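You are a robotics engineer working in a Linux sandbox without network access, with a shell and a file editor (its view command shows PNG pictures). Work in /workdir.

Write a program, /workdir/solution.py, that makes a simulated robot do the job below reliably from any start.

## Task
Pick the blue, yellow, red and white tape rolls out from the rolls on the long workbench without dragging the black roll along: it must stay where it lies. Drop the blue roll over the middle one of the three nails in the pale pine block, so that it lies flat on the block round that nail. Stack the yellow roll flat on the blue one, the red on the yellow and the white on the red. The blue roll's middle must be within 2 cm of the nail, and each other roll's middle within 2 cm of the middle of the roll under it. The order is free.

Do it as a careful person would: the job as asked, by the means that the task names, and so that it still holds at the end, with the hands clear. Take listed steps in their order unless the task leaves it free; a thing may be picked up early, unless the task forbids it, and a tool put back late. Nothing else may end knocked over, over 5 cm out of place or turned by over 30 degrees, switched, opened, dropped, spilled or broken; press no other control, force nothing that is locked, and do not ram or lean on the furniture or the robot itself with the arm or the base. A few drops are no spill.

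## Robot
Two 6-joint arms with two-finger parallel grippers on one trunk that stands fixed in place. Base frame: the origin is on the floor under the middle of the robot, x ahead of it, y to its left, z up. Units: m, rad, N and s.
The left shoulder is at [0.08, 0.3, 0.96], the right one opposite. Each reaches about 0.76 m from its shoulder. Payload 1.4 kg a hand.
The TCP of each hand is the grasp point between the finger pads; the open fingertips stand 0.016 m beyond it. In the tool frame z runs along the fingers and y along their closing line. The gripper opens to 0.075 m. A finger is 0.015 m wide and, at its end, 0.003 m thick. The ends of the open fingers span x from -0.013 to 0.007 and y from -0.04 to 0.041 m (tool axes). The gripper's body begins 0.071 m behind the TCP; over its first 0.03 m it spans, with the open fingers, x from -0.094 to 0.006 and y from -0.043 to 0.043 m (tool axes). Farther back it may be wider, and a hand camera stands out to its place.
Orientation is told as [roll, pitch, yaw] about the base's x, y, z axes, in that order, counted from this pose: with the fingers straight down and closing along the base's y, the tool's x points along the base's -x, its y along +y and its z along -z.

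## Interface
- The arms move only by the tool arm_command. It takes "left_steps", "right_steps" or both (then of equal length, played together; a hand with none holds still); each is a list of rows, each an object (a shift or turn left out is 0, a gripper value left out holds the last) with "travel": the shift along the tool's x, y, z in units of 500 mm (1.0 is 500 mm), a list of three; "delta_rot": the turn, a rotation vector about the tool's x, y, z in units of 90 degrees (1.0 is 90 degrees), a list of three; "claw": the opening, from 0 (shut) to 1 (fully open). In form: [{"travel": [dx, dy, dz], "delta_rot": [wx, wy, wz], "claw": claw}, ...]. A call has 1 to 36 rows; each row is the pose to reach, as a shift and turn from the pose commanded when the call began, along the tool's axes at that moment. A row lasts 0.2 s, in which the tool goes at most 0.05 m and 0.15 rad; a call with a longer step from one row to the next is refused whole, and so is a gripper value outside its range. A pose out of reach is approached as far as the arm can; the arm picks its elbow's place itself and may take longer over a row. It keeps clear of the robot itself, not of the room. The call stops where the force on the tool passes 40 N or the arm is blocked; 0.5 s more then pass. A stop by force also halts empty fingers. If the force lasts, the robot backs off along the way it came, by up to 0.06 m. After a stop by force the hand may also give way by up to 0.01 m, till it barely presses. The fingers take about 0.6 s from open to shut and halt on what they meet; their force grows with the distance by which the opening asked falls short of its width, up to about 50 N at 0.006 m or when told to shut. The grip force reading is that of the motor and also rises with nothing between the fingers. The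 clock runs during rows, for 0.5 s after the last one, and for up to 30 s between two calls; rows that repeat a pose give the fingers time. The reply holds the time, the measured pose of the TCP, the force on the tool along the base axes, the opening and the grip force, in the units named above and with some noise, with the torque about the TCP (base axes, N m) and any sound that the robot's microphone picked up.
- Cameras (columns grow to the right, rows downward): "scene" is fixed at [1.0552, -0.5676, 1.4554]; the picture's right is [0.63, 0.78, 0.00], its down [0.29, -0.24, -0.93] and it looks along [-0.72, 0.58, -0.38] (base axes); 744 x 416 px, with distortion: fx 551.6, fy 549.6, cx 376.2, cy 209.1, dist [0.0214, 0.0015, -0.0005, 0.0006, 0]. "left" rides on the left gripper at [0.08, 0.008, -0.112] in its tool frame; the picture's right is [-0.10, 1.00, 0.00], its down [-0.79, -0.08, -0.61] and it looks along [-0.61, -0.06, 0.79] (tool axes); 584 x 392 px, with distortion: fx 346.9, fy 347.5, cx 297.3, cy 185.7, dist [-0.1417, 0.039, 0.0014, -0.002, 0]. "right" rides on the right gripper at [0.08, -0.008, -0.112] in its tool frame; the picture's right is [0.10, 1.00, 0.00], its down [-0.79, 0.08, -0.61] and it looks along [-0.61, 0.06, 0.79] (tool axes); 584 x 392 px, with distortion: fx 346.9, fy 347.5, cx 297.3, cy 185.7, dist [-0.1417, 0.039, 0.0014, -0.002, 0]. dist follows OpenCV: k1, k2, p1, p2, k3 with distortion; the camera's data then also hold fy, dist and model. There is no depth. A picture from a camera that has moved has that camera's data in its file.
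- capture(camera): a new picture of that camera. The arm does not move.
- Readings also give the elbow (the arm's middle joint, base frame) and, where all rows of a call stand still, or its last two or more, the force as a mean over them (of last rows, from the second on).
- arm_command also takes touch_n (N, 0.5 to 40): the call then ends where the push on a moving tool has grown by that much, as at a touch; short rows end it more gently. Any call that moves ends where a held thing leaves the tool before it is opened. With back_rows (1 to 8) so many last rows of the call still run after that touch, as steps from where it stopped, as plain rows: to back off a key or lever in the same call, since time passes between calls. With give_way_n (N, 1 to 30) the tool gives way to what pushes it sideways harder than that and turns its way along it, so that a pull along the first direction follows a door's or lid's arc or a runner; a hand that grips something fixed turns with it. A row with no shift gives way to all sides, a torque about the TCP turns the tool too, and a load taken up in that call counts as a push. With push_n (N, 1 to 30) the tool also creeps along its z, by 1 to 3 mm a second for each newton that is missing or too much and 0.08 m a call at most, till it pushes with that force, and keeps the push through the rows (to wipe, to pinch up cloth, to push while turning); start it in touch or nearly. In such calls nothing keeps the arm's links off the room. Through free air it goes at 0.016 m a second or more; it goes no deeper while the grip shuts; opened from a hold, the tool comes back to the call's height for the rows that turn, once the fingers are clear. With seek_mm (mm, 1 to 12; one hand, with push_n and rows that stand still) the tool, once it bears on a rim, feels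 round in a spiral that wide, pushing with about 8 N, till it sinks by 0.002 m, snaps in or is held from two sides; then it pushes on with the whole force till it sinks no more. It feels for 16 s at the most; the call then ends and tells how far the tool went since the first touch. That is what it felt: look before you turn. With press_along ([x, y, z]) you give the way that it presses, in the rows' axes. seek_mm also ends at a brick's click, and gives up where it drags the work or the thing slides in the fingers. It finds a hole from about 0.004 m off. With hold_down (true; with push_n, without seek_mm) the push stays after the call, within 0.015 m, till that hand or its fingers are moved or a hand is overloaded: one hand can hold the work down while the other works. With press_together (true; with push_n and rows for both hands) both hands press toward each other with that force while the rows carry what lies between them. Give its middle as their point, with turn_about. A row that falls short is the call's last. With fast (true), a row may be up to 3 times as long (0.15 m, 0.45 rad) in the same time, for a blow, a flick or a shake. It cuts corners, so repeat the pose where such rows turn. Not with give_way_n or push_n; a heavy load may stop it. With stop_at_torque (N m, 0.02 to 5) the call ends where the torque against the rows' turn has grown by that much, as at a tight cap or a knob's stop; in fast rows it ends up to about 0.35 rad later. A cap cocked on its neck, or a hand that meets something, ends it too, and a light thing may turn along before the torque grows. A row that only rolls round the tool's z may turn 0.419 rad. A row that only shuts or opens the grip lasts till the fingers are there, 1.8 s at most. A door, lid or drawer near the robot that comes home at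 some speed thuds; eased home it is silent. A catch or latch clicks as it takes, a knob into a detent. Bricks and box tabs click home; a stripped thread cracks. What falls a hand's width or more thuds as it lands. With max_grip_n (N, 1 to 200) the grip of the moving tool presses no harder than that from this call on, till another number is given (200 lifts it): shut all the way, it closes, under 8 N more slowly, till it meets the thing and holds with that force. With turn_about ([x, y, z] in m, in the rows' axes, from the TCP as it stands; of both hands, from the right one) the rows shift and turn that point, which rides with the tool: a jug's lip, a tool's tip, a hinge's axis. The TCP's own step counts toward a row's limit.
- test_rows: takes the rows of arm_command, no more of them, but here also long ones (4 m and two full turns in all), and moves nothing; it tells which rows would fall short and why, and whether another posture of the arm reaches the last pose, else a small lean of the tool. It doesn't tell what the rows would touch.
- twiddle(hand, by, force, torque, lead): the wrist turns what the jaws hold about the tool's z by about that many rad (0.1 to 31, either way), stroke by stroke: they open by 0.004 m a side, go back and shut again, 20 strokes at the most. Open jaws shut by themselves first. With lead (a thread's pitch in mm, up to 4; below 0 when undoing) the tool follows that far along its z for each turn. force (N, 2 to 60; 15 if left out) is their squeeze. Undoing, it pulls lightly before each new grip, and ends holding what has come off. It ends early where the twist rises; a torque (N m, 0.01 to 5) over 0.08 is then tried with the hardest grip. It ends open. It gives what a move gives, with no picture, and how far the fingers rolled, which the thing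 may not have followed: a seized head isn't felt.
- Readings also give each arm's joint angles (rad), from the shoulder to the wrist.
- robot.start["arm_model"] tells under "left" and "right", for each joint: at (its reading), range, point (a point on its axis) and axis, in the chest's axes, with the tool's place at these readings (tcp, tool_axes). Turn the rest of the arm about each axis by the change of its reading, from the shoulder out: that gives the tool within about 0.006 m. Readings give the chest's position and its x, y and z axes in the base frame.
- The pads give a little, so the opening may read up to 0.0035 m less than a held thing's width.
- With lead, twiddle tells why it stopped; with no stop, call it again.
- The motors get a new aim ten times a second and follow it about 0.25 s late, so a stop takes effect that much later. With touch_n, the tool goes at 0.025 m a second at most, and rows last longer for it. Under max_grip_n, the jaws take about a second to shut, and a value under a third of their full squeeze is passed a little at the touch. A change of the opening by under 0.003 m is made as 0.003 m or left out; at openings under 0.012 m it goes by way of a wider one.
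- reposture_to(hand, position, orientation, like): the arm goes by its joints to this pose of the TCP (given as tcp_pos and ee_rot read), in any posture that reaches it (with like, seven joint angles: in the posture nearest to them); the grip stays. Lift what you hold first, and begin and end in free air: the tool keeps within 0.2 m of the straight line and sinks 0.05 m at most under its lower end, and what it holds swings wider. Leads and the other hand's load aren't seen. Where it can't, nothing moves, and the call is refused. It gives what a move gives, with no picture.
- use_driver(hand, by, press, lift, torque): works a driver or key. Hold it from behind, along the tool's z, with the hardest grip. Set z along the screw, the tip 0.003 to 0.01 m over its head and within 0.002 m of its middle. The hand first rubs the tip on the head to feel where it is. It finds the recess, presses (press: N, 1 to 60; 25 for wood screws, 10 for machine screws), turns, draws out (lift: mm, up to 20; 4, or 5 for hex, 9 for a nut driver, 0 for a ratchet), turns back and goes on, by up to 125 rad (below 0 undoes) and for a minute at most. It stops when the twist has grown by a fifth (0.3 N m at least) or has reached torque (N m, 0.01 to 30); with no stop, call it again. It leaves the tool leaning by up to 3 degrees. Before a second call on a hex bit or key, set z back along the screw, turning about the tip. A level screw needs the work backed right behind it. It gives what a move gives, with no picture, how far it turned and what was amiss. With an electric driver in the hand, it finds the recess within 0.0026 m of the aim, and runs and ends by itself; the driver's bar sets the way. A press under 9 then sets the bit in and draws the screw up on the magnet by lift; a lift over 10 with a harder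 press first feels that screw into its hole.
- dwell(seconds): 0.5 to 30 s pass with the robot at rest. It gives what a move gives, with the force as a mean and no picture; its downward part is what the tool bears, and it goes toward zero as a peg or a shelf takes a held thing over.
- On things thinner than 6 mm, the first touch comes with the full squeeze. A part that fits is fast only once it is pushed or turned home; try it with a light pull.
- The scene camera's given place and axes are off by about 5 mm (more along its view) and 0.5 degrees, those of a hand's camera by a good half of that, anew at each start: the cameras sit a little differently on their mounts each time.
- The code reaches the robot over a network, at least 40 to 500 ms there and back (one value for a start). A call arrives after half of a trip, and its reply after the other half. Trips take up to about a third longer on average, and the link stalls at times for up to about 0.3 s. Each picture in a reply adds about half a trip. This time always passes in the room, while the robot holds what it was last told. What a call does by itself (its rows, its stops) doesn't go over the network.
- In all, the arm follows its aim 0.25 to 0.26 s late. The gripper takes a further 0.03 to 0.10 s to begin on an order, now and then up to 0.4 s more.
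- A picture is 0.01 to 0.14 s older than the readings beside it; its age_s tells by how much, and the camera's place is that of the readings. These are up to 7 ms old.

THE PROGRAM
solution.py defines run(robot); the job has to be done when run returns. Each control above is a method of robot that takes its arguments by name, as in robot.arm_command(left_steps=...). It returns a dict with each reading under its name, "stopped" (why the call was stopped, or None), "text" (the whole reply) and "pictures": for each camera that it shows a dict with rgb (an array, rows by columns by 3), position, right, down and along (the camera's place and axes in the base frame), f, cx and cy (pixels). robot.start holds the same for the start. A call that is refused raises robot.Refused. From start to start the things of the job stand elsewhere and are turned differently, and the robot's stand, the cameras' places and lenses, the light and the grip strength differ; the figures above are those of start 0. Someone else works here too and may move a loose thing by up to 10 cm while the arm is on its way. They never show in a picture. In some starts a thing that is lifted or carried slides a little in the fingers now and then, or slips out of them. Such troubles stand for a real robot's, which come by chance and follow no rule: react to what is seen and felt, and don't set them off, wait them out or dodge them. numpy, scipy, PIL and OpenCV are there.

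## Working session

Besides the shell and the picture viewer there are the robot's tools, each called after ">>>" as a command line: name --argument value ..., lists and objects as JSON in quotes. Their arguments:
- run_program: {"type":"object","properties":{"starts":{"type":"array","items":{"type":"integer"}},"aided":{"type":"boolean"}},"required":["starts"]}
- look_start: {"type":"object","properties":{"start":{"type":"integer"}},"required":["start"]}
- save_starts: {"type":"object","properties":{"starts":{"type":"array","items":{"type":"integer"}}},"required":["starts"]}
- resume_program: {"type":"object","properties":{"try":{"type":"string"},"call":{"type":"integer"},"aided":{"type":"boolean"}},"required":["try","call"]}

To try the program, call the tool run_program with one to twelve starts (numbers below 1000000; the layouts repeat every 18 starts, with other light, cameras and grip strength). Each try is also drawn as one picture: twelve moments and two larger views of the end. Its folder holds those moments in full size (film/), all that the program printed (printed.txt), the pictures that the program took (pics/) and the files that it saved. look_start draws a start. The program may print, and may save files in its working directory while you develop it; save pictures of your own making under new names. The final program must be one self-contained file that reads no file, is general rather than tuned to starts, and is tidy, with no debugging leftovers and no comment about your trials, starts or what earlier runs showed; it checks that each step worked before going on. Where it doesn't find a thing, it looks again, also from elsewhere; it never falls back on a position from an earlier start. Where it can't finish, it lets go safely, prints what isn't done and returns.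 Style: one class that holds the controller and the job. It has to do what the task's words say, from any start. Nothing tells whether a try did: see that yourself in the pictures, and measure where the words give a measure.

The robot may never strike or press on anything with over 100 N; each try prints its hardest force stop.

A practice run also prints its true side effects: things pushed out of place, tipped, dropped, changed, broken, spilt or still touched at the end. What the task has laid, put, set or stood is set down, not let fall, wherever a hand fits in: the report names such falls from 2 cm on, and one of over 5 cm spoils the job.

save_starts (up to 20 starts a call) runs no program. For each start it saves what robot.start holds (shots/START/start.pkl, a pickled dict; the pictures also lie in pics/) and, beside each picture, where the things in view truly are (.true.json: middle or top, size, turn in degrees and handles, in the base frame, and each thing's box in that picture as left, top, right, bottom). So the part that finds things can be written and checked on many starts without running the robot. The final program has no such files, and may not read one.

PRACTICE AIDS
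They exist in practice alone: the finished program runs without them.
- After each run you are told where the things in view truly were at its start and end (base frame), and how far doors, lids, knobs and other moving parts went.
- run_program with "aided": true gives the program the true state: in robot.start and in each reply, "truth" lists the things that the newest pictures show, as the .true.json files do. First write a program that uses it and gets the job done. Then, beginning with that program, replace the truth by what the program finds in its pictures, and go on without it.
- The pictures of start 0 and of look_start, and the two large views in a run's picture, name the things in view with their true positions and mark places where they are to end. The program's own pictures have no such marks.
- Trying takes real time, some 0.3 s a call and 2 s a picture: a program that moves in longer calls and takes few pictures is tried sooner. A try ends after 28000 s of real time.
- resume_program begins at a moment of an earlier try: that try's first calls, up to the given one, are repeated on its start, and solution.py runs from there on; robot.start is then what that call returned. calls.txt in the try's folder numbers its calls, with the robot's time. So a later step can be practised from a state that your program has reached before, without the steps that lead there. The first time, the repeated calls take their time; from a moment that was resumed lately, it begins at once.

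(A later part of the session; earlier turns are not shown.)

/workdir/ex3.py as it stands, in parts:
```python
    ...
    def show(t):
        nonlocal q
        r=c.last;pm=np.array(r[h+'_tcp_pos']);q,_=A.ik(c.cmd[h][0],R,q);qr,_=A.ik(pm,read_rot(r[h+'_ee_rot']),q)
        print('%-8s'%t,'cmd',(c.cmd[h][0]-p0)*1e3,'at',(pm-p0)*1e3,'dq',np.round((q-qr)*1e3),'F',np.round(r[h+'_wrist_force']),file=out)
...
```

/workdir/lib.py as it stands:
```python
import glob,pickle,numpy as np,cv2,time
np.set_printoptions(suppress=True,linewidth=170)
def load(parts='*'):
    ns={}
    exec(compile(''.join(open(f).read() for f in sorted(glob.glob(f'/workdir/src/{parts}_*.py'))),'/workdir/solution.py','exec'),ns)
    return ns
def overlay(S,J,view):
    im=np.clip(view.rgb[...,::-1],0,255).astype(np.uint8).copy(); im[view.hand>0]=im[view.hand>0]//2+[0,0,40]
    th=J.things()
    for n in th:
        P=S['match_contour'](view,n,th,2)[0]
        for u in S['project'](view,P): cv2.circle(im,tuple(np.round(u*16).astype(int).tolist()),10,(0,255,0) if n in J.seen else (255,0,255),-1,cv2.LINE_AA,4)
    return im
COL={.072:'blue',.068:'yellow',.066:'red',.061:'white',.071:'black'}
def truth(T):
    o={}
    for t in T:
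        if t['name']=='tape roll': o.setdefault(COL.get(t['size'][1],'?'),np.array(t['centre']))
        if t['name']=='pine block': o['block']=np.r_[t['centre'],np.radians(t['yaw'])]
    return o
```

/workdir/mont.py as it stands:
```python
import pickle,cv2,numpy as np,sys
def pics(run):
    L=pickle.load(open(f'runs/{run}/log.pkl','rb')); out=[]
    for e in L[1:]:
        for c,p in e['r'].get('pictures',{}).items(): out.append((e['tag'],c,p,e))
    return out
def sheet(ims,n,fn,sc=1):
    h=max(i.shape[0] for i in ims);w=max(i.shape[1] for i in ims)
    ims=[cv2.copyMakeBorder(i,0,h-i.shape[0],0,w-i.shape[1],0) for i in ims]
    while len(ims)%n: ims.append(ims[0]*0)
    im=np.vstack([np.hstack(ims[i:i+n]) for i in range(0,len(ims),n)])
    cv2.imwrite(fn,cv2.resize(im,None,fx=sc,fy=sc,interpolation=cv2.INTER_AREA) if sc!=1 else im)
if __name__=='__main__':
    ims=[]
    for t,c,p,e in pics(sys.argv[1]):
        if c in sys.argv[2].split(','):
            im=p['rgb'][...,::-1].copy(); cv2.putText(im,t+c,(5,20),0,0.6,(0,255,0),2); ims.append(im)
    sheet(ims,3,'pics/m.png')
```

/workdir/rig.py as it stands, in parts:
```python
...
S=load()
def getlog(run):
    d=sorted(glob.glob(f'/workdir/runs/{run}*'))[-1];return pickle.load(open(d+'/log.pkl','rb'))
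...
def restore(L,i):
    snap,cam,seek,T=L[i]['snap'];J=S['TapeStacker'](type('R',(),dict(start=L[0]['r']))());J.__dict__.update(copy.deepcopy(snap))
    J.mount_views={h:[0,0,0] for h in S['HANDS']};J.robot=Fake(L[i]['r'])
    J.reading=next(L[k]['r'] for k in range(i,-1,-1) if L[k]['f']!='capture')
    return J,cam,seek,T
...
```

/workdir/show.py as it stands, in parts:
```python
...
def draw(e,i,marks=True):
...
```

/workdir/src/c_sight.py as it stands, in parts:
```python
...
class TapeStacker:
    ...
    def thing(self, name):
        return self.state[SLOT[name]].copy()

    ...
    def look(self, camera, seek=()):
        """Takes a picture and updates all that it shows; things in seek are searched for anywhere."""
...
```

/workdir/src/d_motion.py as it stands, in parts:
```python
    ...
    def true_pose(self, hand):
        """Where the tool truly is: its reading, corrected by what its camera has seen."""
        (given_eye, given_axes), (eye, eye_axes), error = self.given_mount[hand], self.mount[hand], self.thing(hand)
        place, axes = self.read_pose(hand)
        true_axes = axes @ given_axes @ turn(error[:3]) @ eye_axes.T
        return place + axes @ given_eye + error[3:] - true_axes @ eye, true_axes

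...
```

>>> run_program --starts '[2,5,8,9,10,11,12,13,14,15,17]' --aided true

```text
start 2: the program ran to its end; ended at 166 s after 142 calls; force stops 0; side effects: none; picture: runs/012_start2/film.png
truly, at the start (base frame, m): tape roll middle [0.61, 0.088, 0.977], turned -180.0 degrees; pine block middle [0.604, -0.116, 0.96], turned -148.0 degrees; tape roll middle [0.605, 0.08, 0.958], turned 180.0 degrees; tape roll middle [0.654, 0.065, 0.939], turned -180.0 degrees; tape roll middle [0.599, 0.055, 0.939], turned -180.0 degrees; tape roll middle [0.62, 0.13, 0.939], turned -180.0 degrees; second started nail middle [0.604, -0.116, 0.995], slid to 0.0 (shut 0.0, open 0.023); first started nail middle [0.663, -0.079, 0.995], slid to 0.0 (shut 0.0, open 0.023); bench vice spindle handle middle [0.382, 0.695, 0.966], turned to -0.0 degrees (shut 0.0, open 4320.0); hex key drawer middle [0.749, -0.41, 0.72], slid to 0.0 (shut 0.0, open 0.296); flat file middle [0.787, 0.25, 0.943], turned -89.0 degrees; bench vice moving jaw middle [0.52, 0.695, 1.025], slid to -0.0 (shut 0.0, open 0.072); drill bit drawer middle [0.749, -0.41, 0.627], slid to 0.0 (shut 0.0, open 0.296)
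truly, at the end (base frame, m): tape roll middle [0.605, -0.119, 0.999], turned 165.0 degrees; pine block middle [0.604, -0.116, 0.96], turned -148.0 degrees; tape roll middle [0.605, -0.118, 1.018], turned 165.0 degrees; tape roll middle [0.607, -0.119, 1.037], turned 169.0 degrees; tape roll middle [0.605, -0.121, 1.056], turned 166.0 degrees; third started nail middle [0.545, -0.153, 0.995], slid to 0.0 (shut 0.0, open 0.023); tape roll middle [0.62, 0.13, 0.939], turned 180.0 degrees; first started nail middle [0.663, -0.079, 0.995], slid to 0.0 (shut 0.0, open 0.023); bench vice spindle handle middle [0.382, 0.695, 0.966], turned to -0.0 degrees (shut 0.0, open 4320.0); bench vice moving jaw middle [0.52, 0.695, 1.025], slid to -0.0 (shut 0.0, open 0.072)
truly, parts that move: second started nail slides from 0 (shut) to 23 (open) mm: 0 at the start, 0 to 0 on the way, 0 at the end; first started nail slides from 0 (shut) to 23 (open) mm: 0 at the start, 0 to 0 on the way, 0 at the end; bench vice spindle handle turns from 0 (shut) to 4320 (open) degrees: -0 at the start, -0 to -0 on the way, -0 at the end; hex key drawer slides from 0 (shut) to 296 (open) mm: 0 at the start, 0 to 0 on the way, 0 at the end; bench vice moving jaw slides from 0 (shut) to 72 (open) mm: -0 at the start, -0 to -0 on the way, -0 at the end; drill bit drawer slides from 0 (shut) to 296 (open) mm: 0 at the start, 0 to 0 on the way, 0 at the end; third started nail slides from 0 (shut) to 23 (open) mm: 0 at the start, 0 to 0 on the way, 0 at the end; second slotted screw turns from 0 (shut) to 720 (open) degrees: 0 at the start, 0 to 0 on the way, 0 at the end
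Done: the four rolls are stacked round the middle nail.
calls 143 cpu 16

start 5: the program ran to its end; ended at 269 s after 196 calls; force stops 0; side effects: none; picture: runs/012_start5/film.png
truly, at the start (base frame, m): tape roll middle [0.61, 0.088, 0.977], turned -180.0 degrees; pine block middle [0.617, -0.111, 0.96], turned -83.0 degrees; tape roll middle [0.605, 0.08, 0.958], turned 180.0 degrees; tape roll middle [0.654, 0.065, 0.939], turned -180.0 degrees; tape roll middle [0.599, 0.055, 0.939], turned -180.0 degrees; third started nail middle [0.625, -0.18, 0.995], slid to 0.0 (shut 0.0, open 0.023); tape roll middle [0.62, 0.13, 0.939], turned -180.0 degrees; second started nail middle [0.617, -0.111, 0.995], slid to 0.0 (shut 0.0, open 0.023); first started nail middle [0.609, -0.042, 0.995], slid to 0.0 (shut 0.0, open 0.023); hex key drawer middle [0.749, -0.41, 0.72], slid to 0.0 (shut 0.0, open 0.296); flat file middle [0.787, 0.25, 0.943], turned -89.0 degrees; drill bit drawer middle [0.749, -0.41, 0.627], slid to 0.0 (shut 0.0, open 0.296)
truly, at the end (base frame, m): tape roll middle [0.622, -0.11, 0.999], turned 168.0 degrees; pine block middle [0.617, -0.111, 0.96], turned -83.0 degrees; tape roll middle [0.624, -0.11, 1.018], turned 172.0 degrees; tape roll middle [0.63, -0.108, 1.037], turned 169.0 degrees; tape roll middle [0.63, -0.105, 1.056], turned -160.0 degrees; third started nail middle [0.625, -0.18, 0.995], slid to 0.0 (shut 0.0, open 0.023); tape roll middle [0.62, 0.13, 0.939], turned -180.0 degrees; first started nail middle [0.609, -0.042, 0.995], slid to 0.0 (shut 0.0, open 0.023)
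truly, parts that move: third started nail slides from 0 (shut) to 23 (open) mm: 0 at the start, 0 to 0 on the way, 0 at the end; second started nail slides from 0 (shut) to 23 (open) mm: 0 at the start, 0 to 0 on the way, 0 at the end; first started nail slides from 0 (shut) to 23 (open) mm: 0 at the start, 0 to 0 on the way, 0 at the end; hex key drawer slides from 0 (shut) to 296 (open) mm: 0 at the start, 0 to 0 on the way, 0 at the end; drill bit drawer slides from 0 (shut) to 296 (open) mm: 0 at the start, 0 to 0 on the way, 0 at the end; bench vice moving jaw slides from 0 (shut) to 72 (open) mm: -0 at the start, -0 to -0 on the way, -0 at the end; second slotted screw turns from 0 (shut) to 720 (open) degrees: 0 at the start, 0 to 0 on the way, 0 at the end; first slotted screw turns from 0 (shut) to 720 (open) degrees: 0 at the start, 0 to 0 on the way, 0 at the end
Setback: the right arm was stopped: it fell short of its aim
Setback: the right arm was stopped: it fell short of its aim
Done: the four rolls are stacked round the middle nail.
calls 197 cpu 35

start 8: the program ran to its end; ended at 191 s after 142 calls; force stops 0; side effects: none; picture: runs/012_start8/film.png
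truly, at the start (base frame, m): tape roll middle [0.56, 0.188, 0.977], turned -180.0 degrees; pine block middle [0.561, -0.01, 0.96], turned 32.0 degrees; tape roll middle [0.555, 0.18, 0.958], turned 180.0 degrees; tape roll middle [0.604, 0.165, 0.939], turned -180.0 degrees; tape roll middle [0.549, 0.155, 0.939], turned -180.0 degrees; tape roll middle [0.57, 0.23, 0.939], turned -180.0 degrees; first started nail middle [0.502, -0.047, 0.995], slid to 0.0 (shut 0.0, open 0.023); second started nail middle [0.561, -0.01, 0.995], slid to 0.0 (shut 0.0, open 0.023); hex key middle [0.683, -0.336, 0.706], turned -92.0 degrees; hex key middle [0.683, -0.215, 0.706], turned -89.0 degrees; hex key drawer middle [0.699, -0.31, 0.72], slid to 0.0 (shut 0.0, open 0.296); third started nail middle [0.62, 0.027, 0.995], slid to 0.0 (shut 0.0, open 0.023); flat file middle [0.737, 0.35, 0.943], turned -89.0 degrees
truly, at the end (base frame, m): tape roll middle [0.562, -0.012, 0.999], turned 162.0 degrees; pine block middle [0.561, -0.01, 0.96], turned 32.0 degrees; tape roll middle [0.563, -0.014, 1.018], turned -154.0 degrees; tape roll middle [0.566, -0.015, 1.037], turned 175.0 degrees; tape roll middle [0.572, -0.016, 1.056], turned 121.0 degrees; tape roll middle [0.57, 0.23, 0.939], turned -180.0 degrees; first started nail middle [0.502, -0.047, 0.995], slid to 0.0 (shut 0.0, open 0.023); third started nail middle [0.62, 0.027, 0.995], slid to 0.0 (shut 0.0, open 0.023); flat file middle [0.737, 0.35, 0.943], turned -89.0 degrees; flat screwdriver middle [0.792, 0.355, 0.943], turned -91.0 degrees
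truly, parts that move: first started nail slides from 0 (shut) to 23 (open) mm: 0 at the start, 0 to 0 on the way, 0 at the end; second started nail slides from 0 (shut) to 23 (open) mm: 0 at the start, 0 to 0 on the way, 0 at the end; hex key drawer slides from 0 (shut) to 296 (open) mm: 0 at the start, 0 to 0 on the way, 0 at the end; third started nail slides from 0 (shut) to 23 (open) mm: 0 at the start, 0 to 0 on the way, 0 at the end; second slotted screw turns from 0 (shut) to 720 (open) degrees: 0 at the start, 0 to 0 on the way, 0 at the end; first slotted screw turns from 0 (shut) to 720 (open) degrees: 0 at the start, 0 to 0 on the way, 0 at the end
Done: the four rolls are stacked round the middle nail.
calls 143 cpu 18

start 9: the program ran to its end; ended at 218 s after 166 calls; force stops 0; side effects: none; picture: runs/012_start9/film.png
truly, at the start (base frame, m): tape roll middle [0.56, 0.088, 0.977], turned -180.0 degrees; pine block middle [0.553, -0.12, 0.96], turned -6.0 degrees; tape roll middle [0.555, 0.08, 0.958], turned 180.0 degrees; tape roll middle [0.604, 0.065, 0.939], turned -180.0 degrees; tape roll middle [0.549, 0.055, 0.939], turned -180.0 degrees; first started nail middle [0.483, -0.113, 0.995], slid to 0.0 (shut 0.0, open 0.023); tape roll middle [0.57, 0.13, 0.939], turned -180.0 degrees; second started nail middle [0.553, -0.12, 0.995], slid to 0.0 (shut 0.0, open 0.023); third started nail middle [0.623, -0.127, 0.995], slid to 0.0 (shut 0.0, open 0.023); bench vice spindle handle middle [0.332, 0.695, 0.966], turned to -0.0 degrees (shut 0.0, open 4320.0); hex key middle [0.683, -0.315, 0.706], turned -89.0 degrees; hex key drawer middle [0.699, -0.41, 0.72], slid to 0.0 (shut 0.0, open 0.296); bench vice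 moving jaw middle [0.47, 0.695, 1.025], slid to -0.0 (shut 0.0, open 0.072)
truly, at the end (base frame, m): tape roll middle [0.551, -0.12, 0.999], turned 166.0 degrees; pine block middle [0.553, -0.12, 0.96], turned -6.0 degrees; tape roll middle [0.547, -0.119, 1.018], turned 166.0 degrees; tape roll middle [0.549, -0.117, 1.037], turned -129.0 degrees; tape roll middle [0.547, -0.118, 1.056], turned 167.0 degrees; first started nail middle [0.483, -0.113, 0.995], slid to 0.0 (shut 0.0, open 0.023); tape roll middle [0.57, 0.13, 0.939], turned 180.0 degrees; third started nail middle [0.623, -0.127, 0.995], slid to 0.0 (shut 0.0, open 0.023); flat file middle [0.737, 0.25, 0.943], turned -89.0 degrees; bench vice moving jaw middle [0.47, 0.695, 1.025], slid to -0.0 (shut 0.0, open 0.072); bench vice spindle handle middle [0.332, 0.695, 0.966], turned to -0.0 degrees (shut 0.0, open 4320.0)
truly, parts that move: first started nail slides from 0 (shut) to 23 (open) mm: 0 at the start, 0 to 0 on the way, 0 at the end; second started nail slides from 0 (shut) to 23 (open) mm: 0 at the start, 0 to 0 on the way, 0 at the end; third started nail slides from 0 (shut) to 23 (open) mm: 0 at the start, 0 to 0 on the way, 0 at the end; bench vice spindle handle turns from 0 (shut) to 4320 (open) degrees: -0 at the start, -0 to -0 on the way, -0 at the end; hex key drawer slides from 0 (shut) to 296 (open) mm: 0 at the start, 0 to 0 on the way, 0 at the end; bench vice moving jaw slides from 0 (shut) to 72 (open) mm: -0 at the start, -0 to -0 on the way, -0 at the end; bench vice swivel body turns from -45 (shut) to 45 (open) degrees: 0 at the start, 0 to 0 on the way, 0 at the end; second slotted screw turns from 0 (shut) to 720 (open) degrees: 0 at the start, 0 to 0 on the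 way, 0 at the end
Done: the four rolls are stacked round the middle nail.
calls 167 cpu 22

start 10: the program ran to its end; ended at 165 s after 140 calls; force stops 0; side effects: none; picture: runs/012_start10/film.png
truly, at the start (base frame, m): tape roll middle [0.56, 0.238, 0.977], turned -180.0 degrees; pine block middle [0.558, 0.033, 0.96], turned -117.0 degrees; tape roll middle [0.555, 0.23, 0.958], turned 180.0 degrees; tape roll middle [0.604, 0.215, 0.939], turned -180.0 degrees; tape roll middle [0.549, 0.205, 0.939], turned -180.0 degrees; tape roll middle [0.57, 0.28, 0.939], turned -180.0 degrees; first started nail middle [0.59, 0.095, 0.995], slid to 0.0 (shut 0.0, open 0.023); third started nail middle [0.526, -0.029, 0.995], slid to 0.0 (shut 0.0, open 0.023); second started nail middle [0.558, 0.033, 0.995], slid to 0.0 (shut 0.0, open 0.023); hex key middle [0.683, -0.286, 0.706], turned -92.0 degrees; hex key middle [0.683, -0.165, 0.706], turned -89.0 degrees; hex key drawer middle [0.699, -0.26, 0.72], slid to 0.0 (shut 0.0, open 0.296); wrench socket middle [0.626, -0.573, 0.721], turned -91.0 degrees
truly, at the end (base frame, m): tape roll middle [0.558, 0.033, 0.999], turned 159.0 degrees; pine block middle [0.558, 0.033, 0.96], turned -117.0 degrees; tape roll middle [0.56, 0.03, 1.018], turned 123.0 degrees; tape roll middle [0.56, 0.026, 1.037], turned -179.0 degrees; tape roll middle [0.561, 0.022, 1.056], turned 156.0 degrees; tape roll middle [0.57, 0.28, 0.939], turned 180.0 degrees; first started nail middle [0.59, 0.095, 0.995], slid to 0.0 (shut 0.0, open 0.023); third started nail middle [0.526, -0.029, 0.995], slid to 0.0 (shut 0.0, open 0.023); flat file middle [0.737, 0.4, 0.943], turned -89.0 degrees;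 flat screwdriver middle [0.792, 0.405, 0.943], turned -91.0 degrees
truly, parts that move: first started nail slides from 0 (shut) to 23 (open) mm: 0 at the start, 0 to 0 on the way, 0 at the end; third started nail slides from 0 (shut) to 23 (open) mm: 0 at the start, 0 to 0 on the way, 0 at the end; second started nail slides from 0 (shut) to 23 (open) mm: 0 at the start, 0 to 0 on the way, 0 at the end; hex key drawer slides from 0 (shut) to 296 (open) mm: 0 at the start, 0 to 0 on the way, 0 at the end; first slotted screw turns from 0 (shut) to 720 (open) degrees: 0 at the start, 0 to 0 on the way, 0 at the end; second slotted screw turns from 0 (shut) to 720 (open) degrees: 0 at the start, 0 to 0 on the way, 0 at the end
Done: the four rolls are stacked round the middle nail.
calls 141 cpu 20

start 11: the program ran to its end; ended at 264 s after 175 calls; force stops 0; side effects: none; picture: runs/012_start11/film.png
truly, at the start (base frame, m): tape roll middle [0.56, 0.188, 0.977], turned -180.0 degrees; pine block middle [0.559, -0.011, 0.96], turned -75.0 degrees; tape roll middle [0.555, 0.18, 0.958], turned 180.0 degrees; tape roll middle [0.604, 0.165, 0.939], turned -180.0 degrees; tape roll middle [0.549, 0.155, 0.939], turned -180.0 degrees; tape roll middle [0.57, 0.23, 0.939], turned -180.0 degrees; first started nail middle [0.541, 0.057, 0.995], slid to 0.0 (shut 0.0, open 0.023); third started nail middle [0.577, -0.079, 0.995], slid to 0.0 (shut 0.0, open 0.023); second started nail middle [0.559, -0.011, 0.995], slid to 0.0 (shut 0.0, open 0.023); hex key middle [0.683, -0.215, 0.706], turned -89.0 degrees; hex key drawer middle [0.699, -0.31, 0.72], slid to 0.0 (shut 0.0, open 0.296); flat file middle [0.737, 0.35, 0.943],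 turned -89.0 degrees
truly, at the end (base frame, m): tape roll middle [0.561, -0.015, 0.999], turned 162.0 degrees; pine block middle [0.559, -0.011, 0.96], turned -75.0 degrees; tape roll middle [0.558, -0.016, 1.018], turned -155.0 degrees; tape roll middle [0.561, -0.019, 1.037], turned 175.0 degrees; tape roll middle [0.558, -0.019, 1.056], turned -144.0 degrees; tape roll middle [0.57, 0.23, 0.939], turned 180.0 degrees; first started nail middle [0.541, 0.057, 0.995], slid to 0.0 (shut 0.0, open 0.023); third started nail middle [0.577, -0.079, 0.995], slid to 0.0 (shut 0.0, open 0.023); flat file middle [0.737, 0.35, 0.943], turned -89.0 degrees; flat screwdriver middle [0.792, 0.355, 0.943], turned -91.0 degrees
truly, parts that move: first started nail slides from 0 (shut) to 23 (open) mm: 0 at the start, 0 to 0 on the way, 0 at the end; third started nail slides from 0 (shut) to 23 (open) mm: 0 at the start, 0 to 0 on the way, 0 at the end; second started nail slides from 0 (shut) to 23 (open) mm: 0 at the start, 0 to 0 on the way, 0 at the end; hex key drawer slides from 0 (shut) to 296 (open) mm: 0 at the start, 0 to 0 on the way, 0 at the end; second slotted screw turns from 0 (shut) to 720 (open) degrees: 0 at the start, 0 to 0 on the way, 0 at the end; first slotted screw turns from 0 (shut) to 720 (open) degrees: 0 at the start, 0 to 0 on the way, 0 at the end
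Done: the four rolls are stacked round the middle nail.
calls 176 cpu 32

start 12: the program ran to its end; ended at 197 s after 154 calls; force stops 0; side effects: none; picture: runs/012_start12/film.png
truly, at the start (base frame, m): tape roll middle [0.56, 0.088, 0.977], turned -180.0 degrees; pine block middle [0.562, -0.111, 0.96], turned 119.0 degrees; tape roll middle [0.555, 0.08, 0.958], turned 180.0 degrees; tape roll middle [0.604, 0.065, 0.939], turned -180.0 degrees; tape roll middle [0.549, 0.055, 0.939], turned -180.0 degrees; tape roll middle [0.57, 0.13, 0.939], turned -180.0 degrees; first started nail middle [0.596, -0.172, 0.995], slid to 0.0 (shut 0.0, open 0.023); second started nail middle [0.562, -0.111, 0.995], slid to 0.0 (shut 0.0, open 0.023); third started nail middle [0.528, -0.05, 0.995], slid to 0.0 (shut 0.0, open 0.023); bench vice spindle handle middle [0.332, 0.695, 0.966], turned to -0.0 degrees (shut 0.0, open 4320.0); hex key middle [0.683, -0.315, 0.706], turned -89.0 degrees; hex key middle [0.683, -0.436, 0.706], turned -92.0 degrees; hex key drawer middle [0.699, -0.41, 0.72], slid to 0.0 (shut 0.0, open 0.296); bench vice moving jaw middle [0.47, 0.695, 1.025], slid to -0.0 (shut 0.0, open 0.072)
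truly, at the end (base frame, m): tape roll middle [0.566, -0.122, 0.999], turned 169.0 degrees; pine block middle [0.565, -0.119, 0.96], turned 118.0 degrees; tape roll middle [0.564, -0.123, 1.018], turned 167.0 degrees; tape roll middle [0.569, -0.128, 1.037], turned 170.0 degrees; tape roll middle [0.574, -0.125, 1.056], turned -172.0 degrees; first started nail middle [0.598, -0.181, 0.995], slid to 0.0 (shut 0.0, open 0.023); third started nail middle [0.532, -0.058, 0.995], slid to 0.0 (shut 0.0, open 0.023); tape roll middle [0.57, 0.13, 0.939], turned 180.0 degrees; bench vice moving jaw middle [0.47, 0.695, 1.025], slid to -0.0 (shut 0.0, open 0.072); flat file middle [0.737, 0.25, 0.943], turned -89.0 degrees; bench vice spindle handle middle [0.332, 0.695, 0.966], turned to -0.0 degrees (shut 0.0, open 4320.0)
truly, parts that move: first started nail slides from 0 (shut) to 23 (open) mm: 0 at the start, 0 to 0 on the way, 0 at the end; second started nail slides from 0 (shut) to 23 (open) mm: 0 at the start, 0 to 0 on the way, 0 at the end; third started nail slides from 0 (shut) to 23 (open) mm: 0 at the start, 0 to 0 on the way, 0 at the end; bench vice spindle handle turns from 0 (shut) to 4320 (open) degrees: -0 at the start, -0 to -0 on the way, -0 at the end; hex key drawer slides from 0 (shut) to 296 (open) mm: 0 at the start, 0 to 0 on the way, 0 at the end; bench vice moving jaw slides from 0 (shut) to 72 (open) mm: -0 at the start, -0 to -0 on the way, -0 at the end; bench vice swivel body turns from -45 (shut) to 45 (open) degrees: 0 at the start, 0 to 0 on the way, 0 at the end; second slotted screw turns from 0 (shut) to 720 (open) degrees: 0 at the start, 0 to 0 on the way, 0 at the end
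Done: the four rolls are stacked round the middle nail.
calls 155 cpu 20

start 13: the program ran to its end; ended at 239 s after 160 calls; force stops 0; side effects: none; picture: runs/012_start13/film.png
truly, at the start (base frame, m): tape roll middle [0.56, 0.088, 0.977], turned -180.0 degrees; pine block middle [0.566, -0.114, 0.96], turned -126.0 degrees; tape roll middle [0.555, 0.08, 0.958], turned 180.0 degrees; tape roll middle [0.604, 0.065, 0.939], turned -180.0 degrees; tape roll middle [0.549, 0.055, 0.939], turned -180.0 degrees; bench vice spindle handle middle [0.332, 0.695, 0.966], turned to -0.0 degrees (shut 0.0, open 4320.0); hex key middle [0.683, -0.315, 0.706], turned -89.0 degrees; hex key middle [0.683, -0.436, 0.706], turned -92.0 degrees; hex key drawer middle [0.699, -0.41, 0.72], slid to 0.0 (shut 0.0, open 0.296); bench vice moving jaw middle [0.47, 0.695, 1.025], slid to -0.0 (shut 0.0, open 0.072)
truly, at the end (base frame, m): tape roll middle [0.566, -0.116, 0.999], turned 166.0 degrees; pine block middle [0.566, -0.114, 0.96], turned -126.0 degrees; tape roll middle [0.564, -0.116, 1.018], turned 169.0 degrees; tape roll middle [0.565, -0.116, 1.037], turned 166.0 degrees; tape roll middle [0.559, -0.119, 1.056], turned 167.0 degrees; third started nail middle [0.525, -0.171, 0.995], slid to 0.0 (shut 0.0, open 0.023); tape roll middle [0.57, 0.13, 0.939], turned 180.0 degrees; first started nail middle [0.607, -0.057, 0.995], slid to 0.0 (shut 0.0, open 0.023); flat file middle [0.737, 0.25, 0.943], turned -89.0 degrees; bench vice spindle handle middle [0.332, 0.695, 0.966], turned to -0.0 degrees (shut 0.0, open 4320.0)
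truly, parts that move: bench vice spindle handle turns from 0 (shut) to 4320 (open) degrees: -0 at the start, -0 to -0 on the way, -0 at the end; hex key drawer slides from 0 (shut) to 296 (open) mm: 0 at the start, 0 to 0 on the way, 0 at the end; bench vice moving jaw slides from 0 (shut) to 72 (open) mm: -0 at the start, -0 to -0 on the way, -0 at the end; bench vice swivel body turns from -45 (shut) to 45 (open) degrees: 0 at the start, 0 to 0 on the way, 0 at the end; third started nail slides from 0 (shut) to 23 (open) mm: 0 at the start, 0 to 0 on the way, 0 at the end; first started nail slides from 0 (shut) to 23 (open) mm: 0 at the start, 0 to 0 on the way, 0 at the end; second started nail slides from 0 (shut) to 23 (open) mm: 0 at the start, 0 to 0 on the way, 0 at the end; first slotted screw turns from 0 (shut) to 720 (open) degrees: 0 at the start, 0 to 0 on the way, 0 at the end
Done: the four rolls are stacked round the middle nail.
calls 161 cpu 31

start 14: the program ran to its end; ended at 243 s after 163 calls; force stops 0; side effects: none; picture: runs/012_start14/film.png
truly, at the start (base frame, m): tape roll middle [0.56, 0.238, 0.977], turned -180.0 degrees; pine block middle [0.554, 0.028, 0.96], turned -33.0 degrees; tape roll middle [0.555, 0.23, 0.958], turned 180.0 degrees; tape roll middle [0.604, 0.215, 0.939], turned -180.0 degrees; tape roll middle [0.549, 0.205, 0.939], turned -180.0 degrees; tape roll middle [0.57, 0.28, 0.939], turned -180.0 degrees; first started nail middle [0.495, 0.066, 0.995], slid to 0.0 (shut 0.0, open 0.023); second started nail middle [0.554, 0.028, 0.995], slid to 0.0 (shut 0.0, open 0.023); hex key middle [0.683, -0.286, 0.706], turned -92.0 degrees; hex key middle [0.683, -0.165, 0.706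], turned -89.0 degrees; hex key drawer middle [0.699, -0.26, 0.72], slid to 0.0 (shut 0.0, open 0.296); flat file middle [0.737, 0.4, 0.943], turned -89.0 degrees; third started nail middle [0.613, -0.01, 0.995], slid to 0.0 (shut 0.0, open 0.023); wrench socket middle [0.626, -0.573, 0.721], turned -91.0 degrees
truly, at the end (base frame, m): tape roll middle [0.557, 0.027, 0.999], turned 159.0 degrees; pine block middle [0.554, 0.028, 0.96], turned -33.0 degrees; tape roll middle [0.557, 0.026, 1.018], turned 118.0 degrees; tape roll middle [0.56, 0.026, 1.037], turned 178.0 degrees; tape roll middle [0.561, 0.024, 1.056], turned 127.0 degrees; tape roll middle [0.57, 0.28, 0.939], turned 180.0 degrees; first started nail middle [0.495, 0.066, 0.995], slid to 0.0 (shut 0.0, open 0.023); third started nail middle [0.613, -0.01, 0.995], slid to 0.0 (shut 0.0, open 0.023); flat file middle [0.737, 0.4, 0.943], turned -89.0 degrees; flat screwdriver middle [0.792, 0.405, 0.943], turned -91.0 degrees
truly, parts that move: first started nail slides from 0 (shut) to 23 (open) mm: 0 at the start, 0 to 0 on the way, 0 at the end; second started nail slides from 0 (shut) to 23 (open) mm: 0 at the start, 0 to 0 on the way, 0 at the end; hex key drawer slides from 0 (shut) to 296 (open) mm: 0 at the start, 0 to 0 on the way, 0 at the end; third started nail slides from 0 (shut) to 23 (open) mm: 0 at the start, 0 to 0 on the way, 0 at the end; second slotted screw turns from 0 (shut) to 720 (open) degrees: 0 at the start, 0 to 0 on the way, 0 at the end; first slotted screw turns from 0 (shut) to 720 (open) degrees: 0 at the start, 0 to 0 on the way, 0 at the end
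Done: the four rolls are stacked round the middle nail.
calls 164 cpu 25

start 15: the program ran to its end; ended at 272 s after 166 calls; force stops 0; side effects: none; picture: runs/012_start15/film.png
truly, at the start (base frame, m): tape roll middle [0.56, 0.138, 0.977], turned -180.0 degrees; pine block middle [0.563, -0.063, 0.96], turned -51.0 degrees; tape roll middle [0.555, 0.13, 0.958], turned 180.0 degrees; tape roll middle [0.604, 0.115, 0.939], turned -180.0 degrees; tape roll middle [0.549, 0.105, 0.939], turned -180.0 degrees; tape roll middle [0.57, 0.18, 0.939], turned -180.0 degrees; second started nail middle [0.563, -0.063, 0.995], slid to 0.0 (shut 0.0, open 0.023); third started nail middle [0.607, -0.118, 0.995], slid to 0.0 (shut 0.0, open 0.023); first started nail middle [0.519, -0.008, 0.995], slid to 0.0 (shut 0.0, open 0.023); hex key middle [0.683, -0.265, 0.706], turned -89.0 degrees; hex key middle [0.683, -0.386, 0.706], turned -92.0 degrees; hex key drawer middle [0.699, -0.36, 0.72], slid to 0.0 (shut 0.0, open 0.296); flat file middle [0.737, 0.3, 0.943], turned -89.0 degrees
truly, at the end (base frame, m): tape roll middle [0.565, -0.068, 0.999], turned 178.0 degrees; pine block middle [0.563, -0.063, 0.96], turned -51.0 degrees; tape roll middle [0.563, -0.069, 1.018], turned 174.0 degrees; tape roll middle [0.566, -0.072, 1.037], turned 175.0 degrees; tape roll middle [0.567, -0.071, 1.056], turned -127.0 degrees; tape roll middle [0.57, 0.18, 0.939], turned 180.0 degrees; third started nail middle [0.607, -0.118, 0.995], slid to 0.0 (shut 0.0, open 0.023); first started nail middle [0.519, -0.008, 0.995], slid to 0.0 (shut 0.0, open 0.023); flat file middle [0.737, 0.3, 0.943], turned -89.0 degrees
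truly, parts that move: second started nail slides from 0 (shut) to 23 (open) mm: 0 at the start, 0 to 0 on the way, 0 at the end; third started nail slides from 0 (shut) to 23 (open) mm: 0 at the start, 0 to 0 on the way, 0 at the end; first started nail slides from 0 (shut) to 23 (open) mm: 0 at the start, 0 to 0 on the way, 0 at the end; hex key drawer slides from 0 (shut) to 296 (open) mm: 0 at the start, 0 to 0 on the way, 0 at the end; second slotted screw turns from 0 (shut) to 720 (open) degrees: 0 at the start, 0 to 0 on the way, 0 at the end; first slotted screw turns from 0 (shut) to 720 (open) degrees: 0 at the start, 0 to 0 on the way, 0 at the end
Done: the four rolls are stacked round the middle nail.
calls 167 cpu 26

start 17: the program ran to its end; ended at 233 s after 141 calls; force stops 0; side effects: none; picture: runs/012_start17/film.png
truly, at the start (base frame, m): tape roll middle [0.56, 0.088, 0.977], turned -180.0 degrees; pine block middle [0.555, -0.111, 0.96], turned -15.0 degrees; tape roll middle [0.555, 0.08, 0.958], turned 180.0 degrees; tape roll middle [0.604, 0.065, 0.939], turned -180.0 degrees; tape roll middle [0.549, 0.055, 0.939], turned -180.0 degrees; first started nail middle [0.487, -0.093, 0.995], slid to 0.0 (shut 0.0, open 0.023); tape roll middle [0.57, 0.13, 0.939], turned -180.0 degrees; second started nail middle [0.555, -0.111, 0.995], slid to 0.0 (shut 0.0, open 0.023); third started nail middle [0.623, -0.129, 0.995], slid to 0.0 (shut 0.0, open 0.023); bench vice spindle handle middle [0.332, 0.695, 0.966], turned to -0.0 degrees (shut 0.0, open 4320.0); hex key middle [0.683, -0.315, 0.706], turned -89.0 degrees; hex key middle [0.683, -0.436, 0.706], turned -92.0 degrees; hex key drawer middle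 [0.699, -0.41, 0.72], slid to 0.0 (shut 0.0, open 0.296)
truly, at the end (base frame, m): tape roll middle [0.554, -0.113, 0.999], turned 171.0 degrees; pine block middle [0.555, -0.111, 0.96], turned -15.0 degrees; tape roll middle [0.551, -0.113, 1.018], turned 168.0 degrees; tape roll middle [0.558, -0.121, 1.037], turned 170.0 degrees; tape roll middle [0.557, -0.121, 1.056], turned 170.0 degrees; first started nail middle [0.487, -0.093, 0.995], slid to 0.0 (shut 0.0, open 0.023); tape roll middle [0.57, 0.13, 0.939], turned -180.0 degrees; third started nail middle [0.623, -0.129, 0.995], slid to 0.0 (shut 0.0, open 0.023); bench vice moving jaw middle [0.47, 0.695, 1.025], slid to -0.0 (shut 0.0, open 0.072); flat file middle [0.737, 0.25, 0.943], turned -89.0 degrees; bench vice spindle handle middle [0.332, 0.695, 0.966], turned to -0.0 degrees (shut 0.0, open 4320.0); bench vice swivel body middle [0.566, 0.695, 1.017], turned to 0.0 degrees (shut -45.0, open 45.0); flat screwdriver middle [0.792, 0.255, 0.943], turned -91.0 degrees
truly, parts that move: first started nail slides from 0 (shut) to 23 (open) mm: 0 at the start, 0 to 0 on the way, 0 at the end; second started nail slides from 0 (shut) to 23 (open) mm: 0 at the start, 0 to 0 on the way, 0 at the end; third started nail slides from 0 (shut) to 23 (open) mm: 0 at the start, 0 to 0 on the way, 0 at the end; bench vice spindle handle turns from 0 (shut) to 4320 (open) degrees: -0 at the start, -0 to -0 on the way, -0 at the end; hex key drawer slides from 0 (shut) to 296 (open) mm: 0 at the start, 0 to 0 on the way, 0 at the end; bench vice moving jaw slides from 0 (shut) to 72 (open) mm: -0 at the start, -0 to -0 on the way, -0 at the end; bench vice swivel body turns from -45 (shut) to 45 (open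) degrees: 0 at the start, 0 to 0 on the way, 0 at the end; second slotted screw turns from 0 (shut) to 720 (open) degrees: 0 at the start, 0 to 0 on the way, 0 at the end
Done: the four rolls are stacked round the middle nail.
calls 142 cpu 21
```

```bash
cd /workdir; cat > audit.py <<'E'
import sys,glob,pickle,numpy as np,re
np.set_printoptions(suppress=True,linewidth=200)
for d in sorted(glob.glob('runs/'+sys.argv[1]+'*')):
    L=pickle.load(open(d+'/log.pkl','rb'));prev={};ev=[];lastheld=None
    for i,e in enumerate(L):
        if 'snap' not in e: continue
        s,cam,seek,T=e['snap'];h=s['held'].name if s['held'] else None
        for n,t in T.items():
            if n in prev and n!=h:
                dd=(t[:3]-prev[n][:3])*1e3
                if n==lastheld:
                    if np.linalg.norm(dd[:2])>5 or dd[2]<-13 or t[4]>3: ev.append(f'[{i}] released {n} {dd.round()} tilt {t[4]:.0f}')
                elif np.linalg.norm(dd)>2.1: ev.append(f'[{i}] {n} {dd.round()}'+(f' (holding {h})' if h else ''))
        prev=dict(T);lastheld=h
    N=open(d+'/notes.txt').read()
    print(d[5:],' '.join(f"{m[0][:3]}-{m[1][0]}{m[2]}{'S' if m[3]=='None' else ''}({m[4]})" for m in re.findall(r'plan (\w+) (\w+) \[ ?(\d+)\..*?\] (None|\[.*?\]) (\S+)',N)))
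    for x in ev: print('    ',x)
E
python3 audit.py 012; grep -B6 SETBACK runs/012_start5/notes.txt | cut -c1-200
```

```text
012_start10 blu-l45S(1.0) yel-l45S(0.92) red-l40(0.98) red-l48S(0.99) whi-l50S(0.96)
     [77] white [-5. -2.  0.] (holding red)
012_start11 blu-l48S(0.99) yel-l50S(0.91) red-l50S(0.72) whi-l53S(0.7)
     [119] released yellow [-5.  2. -2.] tilt 0
012_start12 blu-r58S(0.97) yel-r53S(0.93) red-l40(0.99) red-l63S(0.7) whi-r58S(0.78)
     [74] white [-3. -2.  0.] (holding red)
     [131] blue [ 1. -4.  0.]
     [131] block [ 2. -4.  0.]
     [131] yellow [ 1. -3.  0.]
     [131] red [ 1. -2.  0.]
     [135] blue [ 2. -4.  0.] (holding white)
     [135] block [ 1. -4.  0.] (holding white)
     [135] yellow [ 1. -4.  0.] (holding white)
     [135] red [ 2. -5.  0.] (holding white)
     [151] released white [ 7.  2. -6.] tilt 0
012_start13 blu-r58S(0.97) yel-r53S(0.98) red-l42(0.99) red-l42(1.0) red-r45S(1.0) whi-r48S(0.99)
     [87] released red [  1.   0. -13.] tilt 0
     [157] released white [-7. -3. -1.] tilt 0
012_start14 blu-l48S(0.99) yel-l48S(0.91) red-l40(0.97) red-l50S(0.99) whi-l53S(0.93)
     [110] released red [ 5.  0. -6.] tilt 0
012_start15 blu-l58S(0.97) yel-r58S(0.97) red-l42(0.99) red-l60S(0.88) whi-l42(0.93) whi-r50S(0.94)
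     [37] released blue [-5.  2. -1.] tilt 0
     [76] white [-2. -1.  0.] (holding red)
     [91] released red [ -4.   0. -15.] tilt 0
012_start17 blu-r58S(0.97) yel-r53S(0.98) red-l45(0.91) red-l63S(0.67) whi-r48S(0.98)
     [74] white [-2. -1.  0.] (holding red)
     [113] released red [  9.  -2. -11.] tilt 0
012_start2 blu-r63S(0.97) yel-r60S(0.96) red-l53(0.58) red-r50S(0.97) whi-r53S(0.98)
012_start5 blu-r65S(0.96) yel-r63S(0.7) red-l50(0.7) red-r72S(0.55) red-r55S(0.98) red-r65S(0.96) whi-r60S(0.78)
     [42] released blue [  3.   1. -16.] tilt 0
     [83] white [-9.  1.  0.] (holding red)
     [137] released red [ 8.  3. -4.] tilt 0
012_start8 blu-l53S(0.98) yel-l53S(0.9) red-l42(0.98) red-l53S(0.98) whi-l58S(0.91)
     [137] released white [ 4. -3. -4.] tilt 0
012_start9 blu-r55S(0.98) yel-r50S(0.99) red-l45(0.89) red-l45(1.0) red-r55S(0.85) whi-r45S(1.0)
[121] gap 10.7
[122]   cmd r 1 t176 lag [ 7.6  4.  17.4] F [7. 3. 4.] op 0.056 55.0 tcp [ 0.6155 -0.1122  1.0462] 
[122] gap 10.6
[123]   cmd r 1 t177 lag [ 8.3  4.3 21.9] F [5. 2. 3.] op 0.056 55.6 tcp [ 0.6162 -0.1119  1.0457] 
[123] gap 10.1
[124]   cmd r 1 t178 lag [ 8.7  4.3 26.4] F [5. 2. 4.] op 0.056 55.1 tcp [ 0.6166 -0.1119  1.0452] 
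[124] SETBACK the right arm was stopped: it fell short of its aim
--
[138]   cmd r 4 t196 lag [ -6.1  -1.4 -18. ] F [-3.  0. -2.] op 0.075 0.1 tcp [ 0.5406 -0.1377  1.0818] 
[139] look s blo!:u100/83/43,e57/83/43,a65/83/0
[139]    err blo[12  3  0] blu[11  4  1] yel[11  4  1] red[10  3  1] whi[15  3  0] bla[12  5  0] cam [-0.  -0.5 -0. ] [5. 5. 1.]
[140] look r red:u100/100/92 bla:u100/85/84 whi:u100/78/88 blu:u100/52/91 yel:u100/42/93 blo:u100/54/63
[140]    err blo[14  5  0] blu[13  5  1] yel[13  5  1] red[12  5  1] whi[14  5  0] bla[14  6  0] cam [-0.2  2.5 -1.8] [11. -2. -2.]
[141]   cmd r 3 t199 lag [ -8.4  -2.9 -23.6] F [-9. -2. -3.] op 0.075 0.1 tcp [ 0.5702 -0.1285  1.076 ] 
[141] SETBACK the right arm was stopped: it fell short of its aim
```

```bash
cd /workdir; seg(){ awk -v a=$2 -v b=$3 '{n=substr($1,2)+0} n>=a&&n<=b' runs/$1/notes.txt | sed 's/  */ /g' | cut -c1-${4:-170}; }; seg 012_start5 108 137 | grep -v " err "; echo; seg 012_start12 121 135 | grep -v " err "
```

```text
[108] cmd r 4 t158 lag [-0.5 -1.9 -4.7] F [-5. -4. -1.] op 0.056 55.5 tcp [0.5679 0.2095 0.958 ] 
[109] look r red:t86/20/62
[109] held [-7.2 -0.7 15.7] tilt [ 5. -2.] true [ 0.558 0.213 0.95 -164. 1. ]
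[109] put ease 1.00 None
[109] travel right 19 room 0.021 slack 0.022
[110] cmd r 18 t164 lag [ 0.5 2.8 -8.4] F [7. 4. 2.] op 0.056 55.4 tcp [ 0.6164 -0.1113 1.0448] 
[111] look s blo!:u100/83/42,e74/83/42,a65/83/0
[111] held [-7.2 -0.7 15.7] tilt [ 5. -2.] true [ 0.598 -0.107 1.041 170. 7. ]
[112] look r red:u100/65/48,e71/65/44,n71/65/60,t79/65/59 yel:u100/100/87 blu:u100/70/89 blo:u100/40/58
[112] held [-8.4 -0.2 16.8] tilt [-0. 0.3] true [ 0.598 -0.107 1.041 170. 7. ]
[113] cmd r 1 t167 lag [-3.6 0.8 -8.8] F [-6. -1. -3.] op 0.056 55.8 tcp [ 0.6085 -0.1137 1.0485] 
[114] cmd r 1 t168 lag [-3.6 0.8 -0.9] F [-5. -1. -2.] op 0.056 55.0 tcp [ 0.6127 -0.1123 1.0564] 
[115] look r red:u100/65/59,e76/65/61 yel:u100/100/89 blu:u100/34/87 blo:u100/27/63
[115] held [-9.9 0. 18.1] tilt [ 0.5 -1.4] true [ 0.607 -0.116 1.05 169. 6. ]
[116] cmd r 3 t170 lag [-2. 1.2 5.3] F [-0. 0. 1.] op 0.056 55.0 tcp [ 0.6151 -0.1118 1.0497] 
[117] look r red:u100/55/51,e81/55/48,n81/55/61,t77/55/59 yel:u100/100/88 blu:u100/69/92 blo:u100/35/62
[117] held [-11.6 0.2 19.6] tilt [ 0.3 -1.2] true [ 0.608 -0.115 1.043 169. 7. ]
[118] cmd r 1 t172 lag [2.4 2.3 8.6] F [7. 3. 2.] op 0.056 55.0 tcp [ 0.6172 -0.1116 1.0474] 
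[119] cmd r 1 t173 lag [5.1 3.2 8.4] F [6. 3. 2.] op 0.056 55.5 tcp [ 0.6161 -0.112 1.0472] 
[120] cmd r 1 t174 lag [5.7 3.3 8.3] F [6. 2. 2.] op 0.056 55.3 tcp [ 0.6136 -0.1129 1.0471] 
[120] gap 11.4
[121] cmd r 1 t175 lag [ 6.8 3.5 12.6] F [5. 3. 4.] op 0.056 55.4 tcp [ 0.6147 -0.1127 1.0464] 
[121] gap 10.7
[122] cmd r 1 t176 lag [ 7.6 4. 17.4] F [7. 3. 4.] op 0.056 55.0 tcp [ 0.6155 -0.1122 1.0462] 
[122] gap 10.6
[123] cmd r 1 t177 lag [ 8.3 4.3 21.9] F [5. 2. 3.] op 0.056 55.6 tcp [ 0.6162 -0.1119 1.0457] 
[123] gap 10.1
[124] cmd r 1 t178 lag [ 8.7 4.3 26.4] F [5. 2. 4.] op 0.056 55.1 tcp [ 0.6166 -0.1119 1.0452] 
[124] SETBACK the right arm was stopped: it fell short of its aim
[125] cmd r 2 t179 lag [ 0.6 0.3 -12.1] F [5. 2. 2.] op 0.056 55.0 tcp [ 0.6083 -0.1146 1.0464] 
[125] put ease 1.00 None
[125] travel right 2 room 1.000 slack 0.089
[126] cmd r 1 t180 lag [-4.7 -2.2 -4.3] F [-7. -2. -2.] op 0.056 55.9 tcp [ 0.6071 -0.1154 1.0473] 
[127] look s blo!:u100/83/41,e70/83/41,a64/83/0
[127] held [-11.6 0.2 19.6] tilt [ 0.3 -1.2] true [ 0.6 -0.119 1.041 169. 9. ]
[128] look r red:u100/59/49,e84/59/50,n84/59/61,t86/59/60 yel:u100/100/86 blu:u100/69/91 blo:u100/41/61
[128] held [-13.6 0.6 21.6] tilt [-0. -0.3] true [ 0.6 -0.119 1.041 169. 9. ]
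[129] cmd r 2 t184 lag [-5.1 -3. 1.4] F [-1. -0. 4.] op 0.056 55.3 tcp [ 0.6098 -0.1152 1.0478] 
[130] look r red:u100/59/52,e85/59/53,n85/59/61,t84/59/60 yel:u100/100/87 blu:u100/69/91 blo:u100/41/62
[130] held [-15.7 1.1 23.2] tilt [ 0.3 -1.7] true [ 0.602 -0.118 1.041 169. 8. ]
[130] gap 13.9
[131] cmd r 1 t186 lag [-3.2 -1.9 6.3] F [-1. 1. 4.] op 0.056 55.4 tcp [ 0.6123 -0.1129 1.0485] 
[131] gap 13.9
[132] cmd r 1 t187 lag [-0.8 -1. 10.7] F [0. 1. 6.] op 0.056 55.3 tcp [ 0.6147 -0.112 1.0479] 
[132] gap 13.3
[133] cmd r 1 t188 lag [ 1.2 -0.7 15.1] F [3. 2. 7.] op 0.056 55.9 tcp [ 0.6167 -0.1117 1.0473] 
[133] gap 12.7
[134] cmd r 1 t189 lag [ 2.8 -0.1 19.6] F [ 1. -0. 6.] op 0.056 55.7 tcp [ 0.6183 -0.1111 1.0468] 
[135] cmd r 2 t190 lag [ -9.6 -4.3 -19.9] F [-0. 1. 0.] op 0.075 0.0 tcp [ 0.6059 -0.1153 1.0072] 
[136] cmd r 12 t193 lag [ -1.6 -1.1 -24. ] F [5. 2. 1.] op 0.075 0.1 tcp [ 0.5737 -0.1255 1.0714] 
[137] look r yel:u100/100/63,e87/100/62 red:u100/100/22,e100/100/95 bla:u100/40/84 blu:u100/33/92 blo:u100/31/69
[137] plan red right [55. 19.] None 0.98 0.98
[137] travel right 4 room 0.034 slack 0.072

[121] cmd r 4 t159 lag [-4.1 -1.3 1. ] F [-2. -1. -0.] op 0.075 0.0 tcp [0.5172 0.0504 0.9632] 
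[122] look r whi:u100/100/71 bla:u100/97/77
[123] cmd r 5 t161 lag [-4.5 1.3 3. ] F [-6. -5. -1.] op 0.075 0.1 tcp [0.5436 0.0539 0.9499] 
[124] cmd r 1 t162 lag [-4. 4.3 3.5] F [-2. 0. 1.] op 0.0748 0.1 tcp [0.5443 0.054 0.9504] 
[125] cmd r 1 t163 lag [-2.5 8.1 4.4] F [3. 6. 2.] op 0.0748 0.0 tcp [0.546 0.055 0.9498] 
[126] cmd r 1 t164 lag [-2.6 11.8 2.8] F [5. 7. 2.] op 0.0748 0.2 tcp [0.5463 0.0552 0.9482] 
[127] cmd r 1 t165 lag [-3.3 15.8 3. ] F [3. 6. 1.] op 0.0748 0.0 tcp [0.546 0.0553 0.9483] 
[128] cmd r 1 t166 lag [-4. 19.6 3.6] F [ 6. 11. 2.] op 0.0748 0.0 tcp [0.5457 0.0552 0.9489] 
[129] look r whi:u100/100/58,e59/100/53 bla:u100/93/75
[129] miss [-1.8 -4.6 -1.1]
[130] cmd r 1 t167 lag [-3.6 20.4 3.6] F [3. 8. 1.] op 0.0747 0.0 tcp [0.5456 0.0532 0.9496] 
[131] look r whi:u100/100/58,e46/100/59 bla:u100/73/75
[131] miss [-2.8 -0.5 -1.3]
[132] cmd r 2 t170 lag [-0.2 8.8 -0.1] F [-1. 1. 1.] op 0.0591 7.2 tcp [0.5491 0.0414 0.9462] 
[133] cmd r 1 t171 lag [-0.2 8.6 -0.1] F [-2. 1. 0.] op 0.0587 56.5 tcp [0.5491 0.0412 0.9462] 
[134] cmd r 4 t173 lag [ -4.5 4.5 -17.9] F [-1. -1. -4.] op 0.0587 56.9 tcp [0.545 0.0373 0.9514] 
[135] look r whi:u100/65/65,e49/65/44 bla:u100/100/75
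[135] held [ 6.4 -0.2 3.9] tilt [-1.2 2.1] true [ 0.543 0.037 0.944 177. 3. ]
[135] put ease 1.00 None
[135] travel right 16 room -0.008 slack 0.029
```

```bash
cd /workdir; cat > t_x.py <<'E'
from rig import *
import show
L=getlog('012_start12')
for i in (122,129):
    J,cam,seek,T=restore(L,i);J.look(cam);p,R=J.true_pose(cam);c=S['clearances'](S['HAND_SHAPE'],p,R,{'block':J.thing('block')})
    k=np.argsort(c)[:3];print(i,p,np.round(c[k]*1e3,1),S['HAND_SHAPE'][k,:4].tolist(),J.thing('block'),T['block'],J.thing('white'),T['white'])
ims=[show.draw(L[i],i) for i in (122,129)]
L=getlog('012_start5');ims+=[show.draw(L[i],i) for i in (109,112)]
sheet(ims,2,'pics/m.png',1)
E
python3 t_x.py
```

```text
122 [0.51807776 0.04917285 0.96283577] [12.9 13.2 13.9] [[-0.005, -0.039, 0.016, 0.0], [-0.015, -0.04, 0.006, 0.0], [0.006, -0.0405, 0.016, 0.0]] [ 0.56268581 -0.11470767  0.95975091 -1.06882555] [  0.562  -0.111   0.96  119.      0.   ] [0.5480871  0.05157566 0.93835533 0.00058165 0.00137283] [   0.546    0.053    0.939 -179.       0.   ]
129 [0.54477301 0.05706072 0.94960328] [8.6 8.6 8.6] [[0.006, -0.0625, -0.06, 0.0], [0.006, -0.05875, -0.048, 0.0], [0.006, -0.055, -0.036, 0.0]] [ 0.56227033 -0.1137123   0.95980368 -1.06921039] [  0.562  -0.111   0.96  119.      0.   ] [0.54840798 0.05282348 0.93837062 0.00058878 0.00138577] [   0.546    0.053    0.939 -179.       0.   ]
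```

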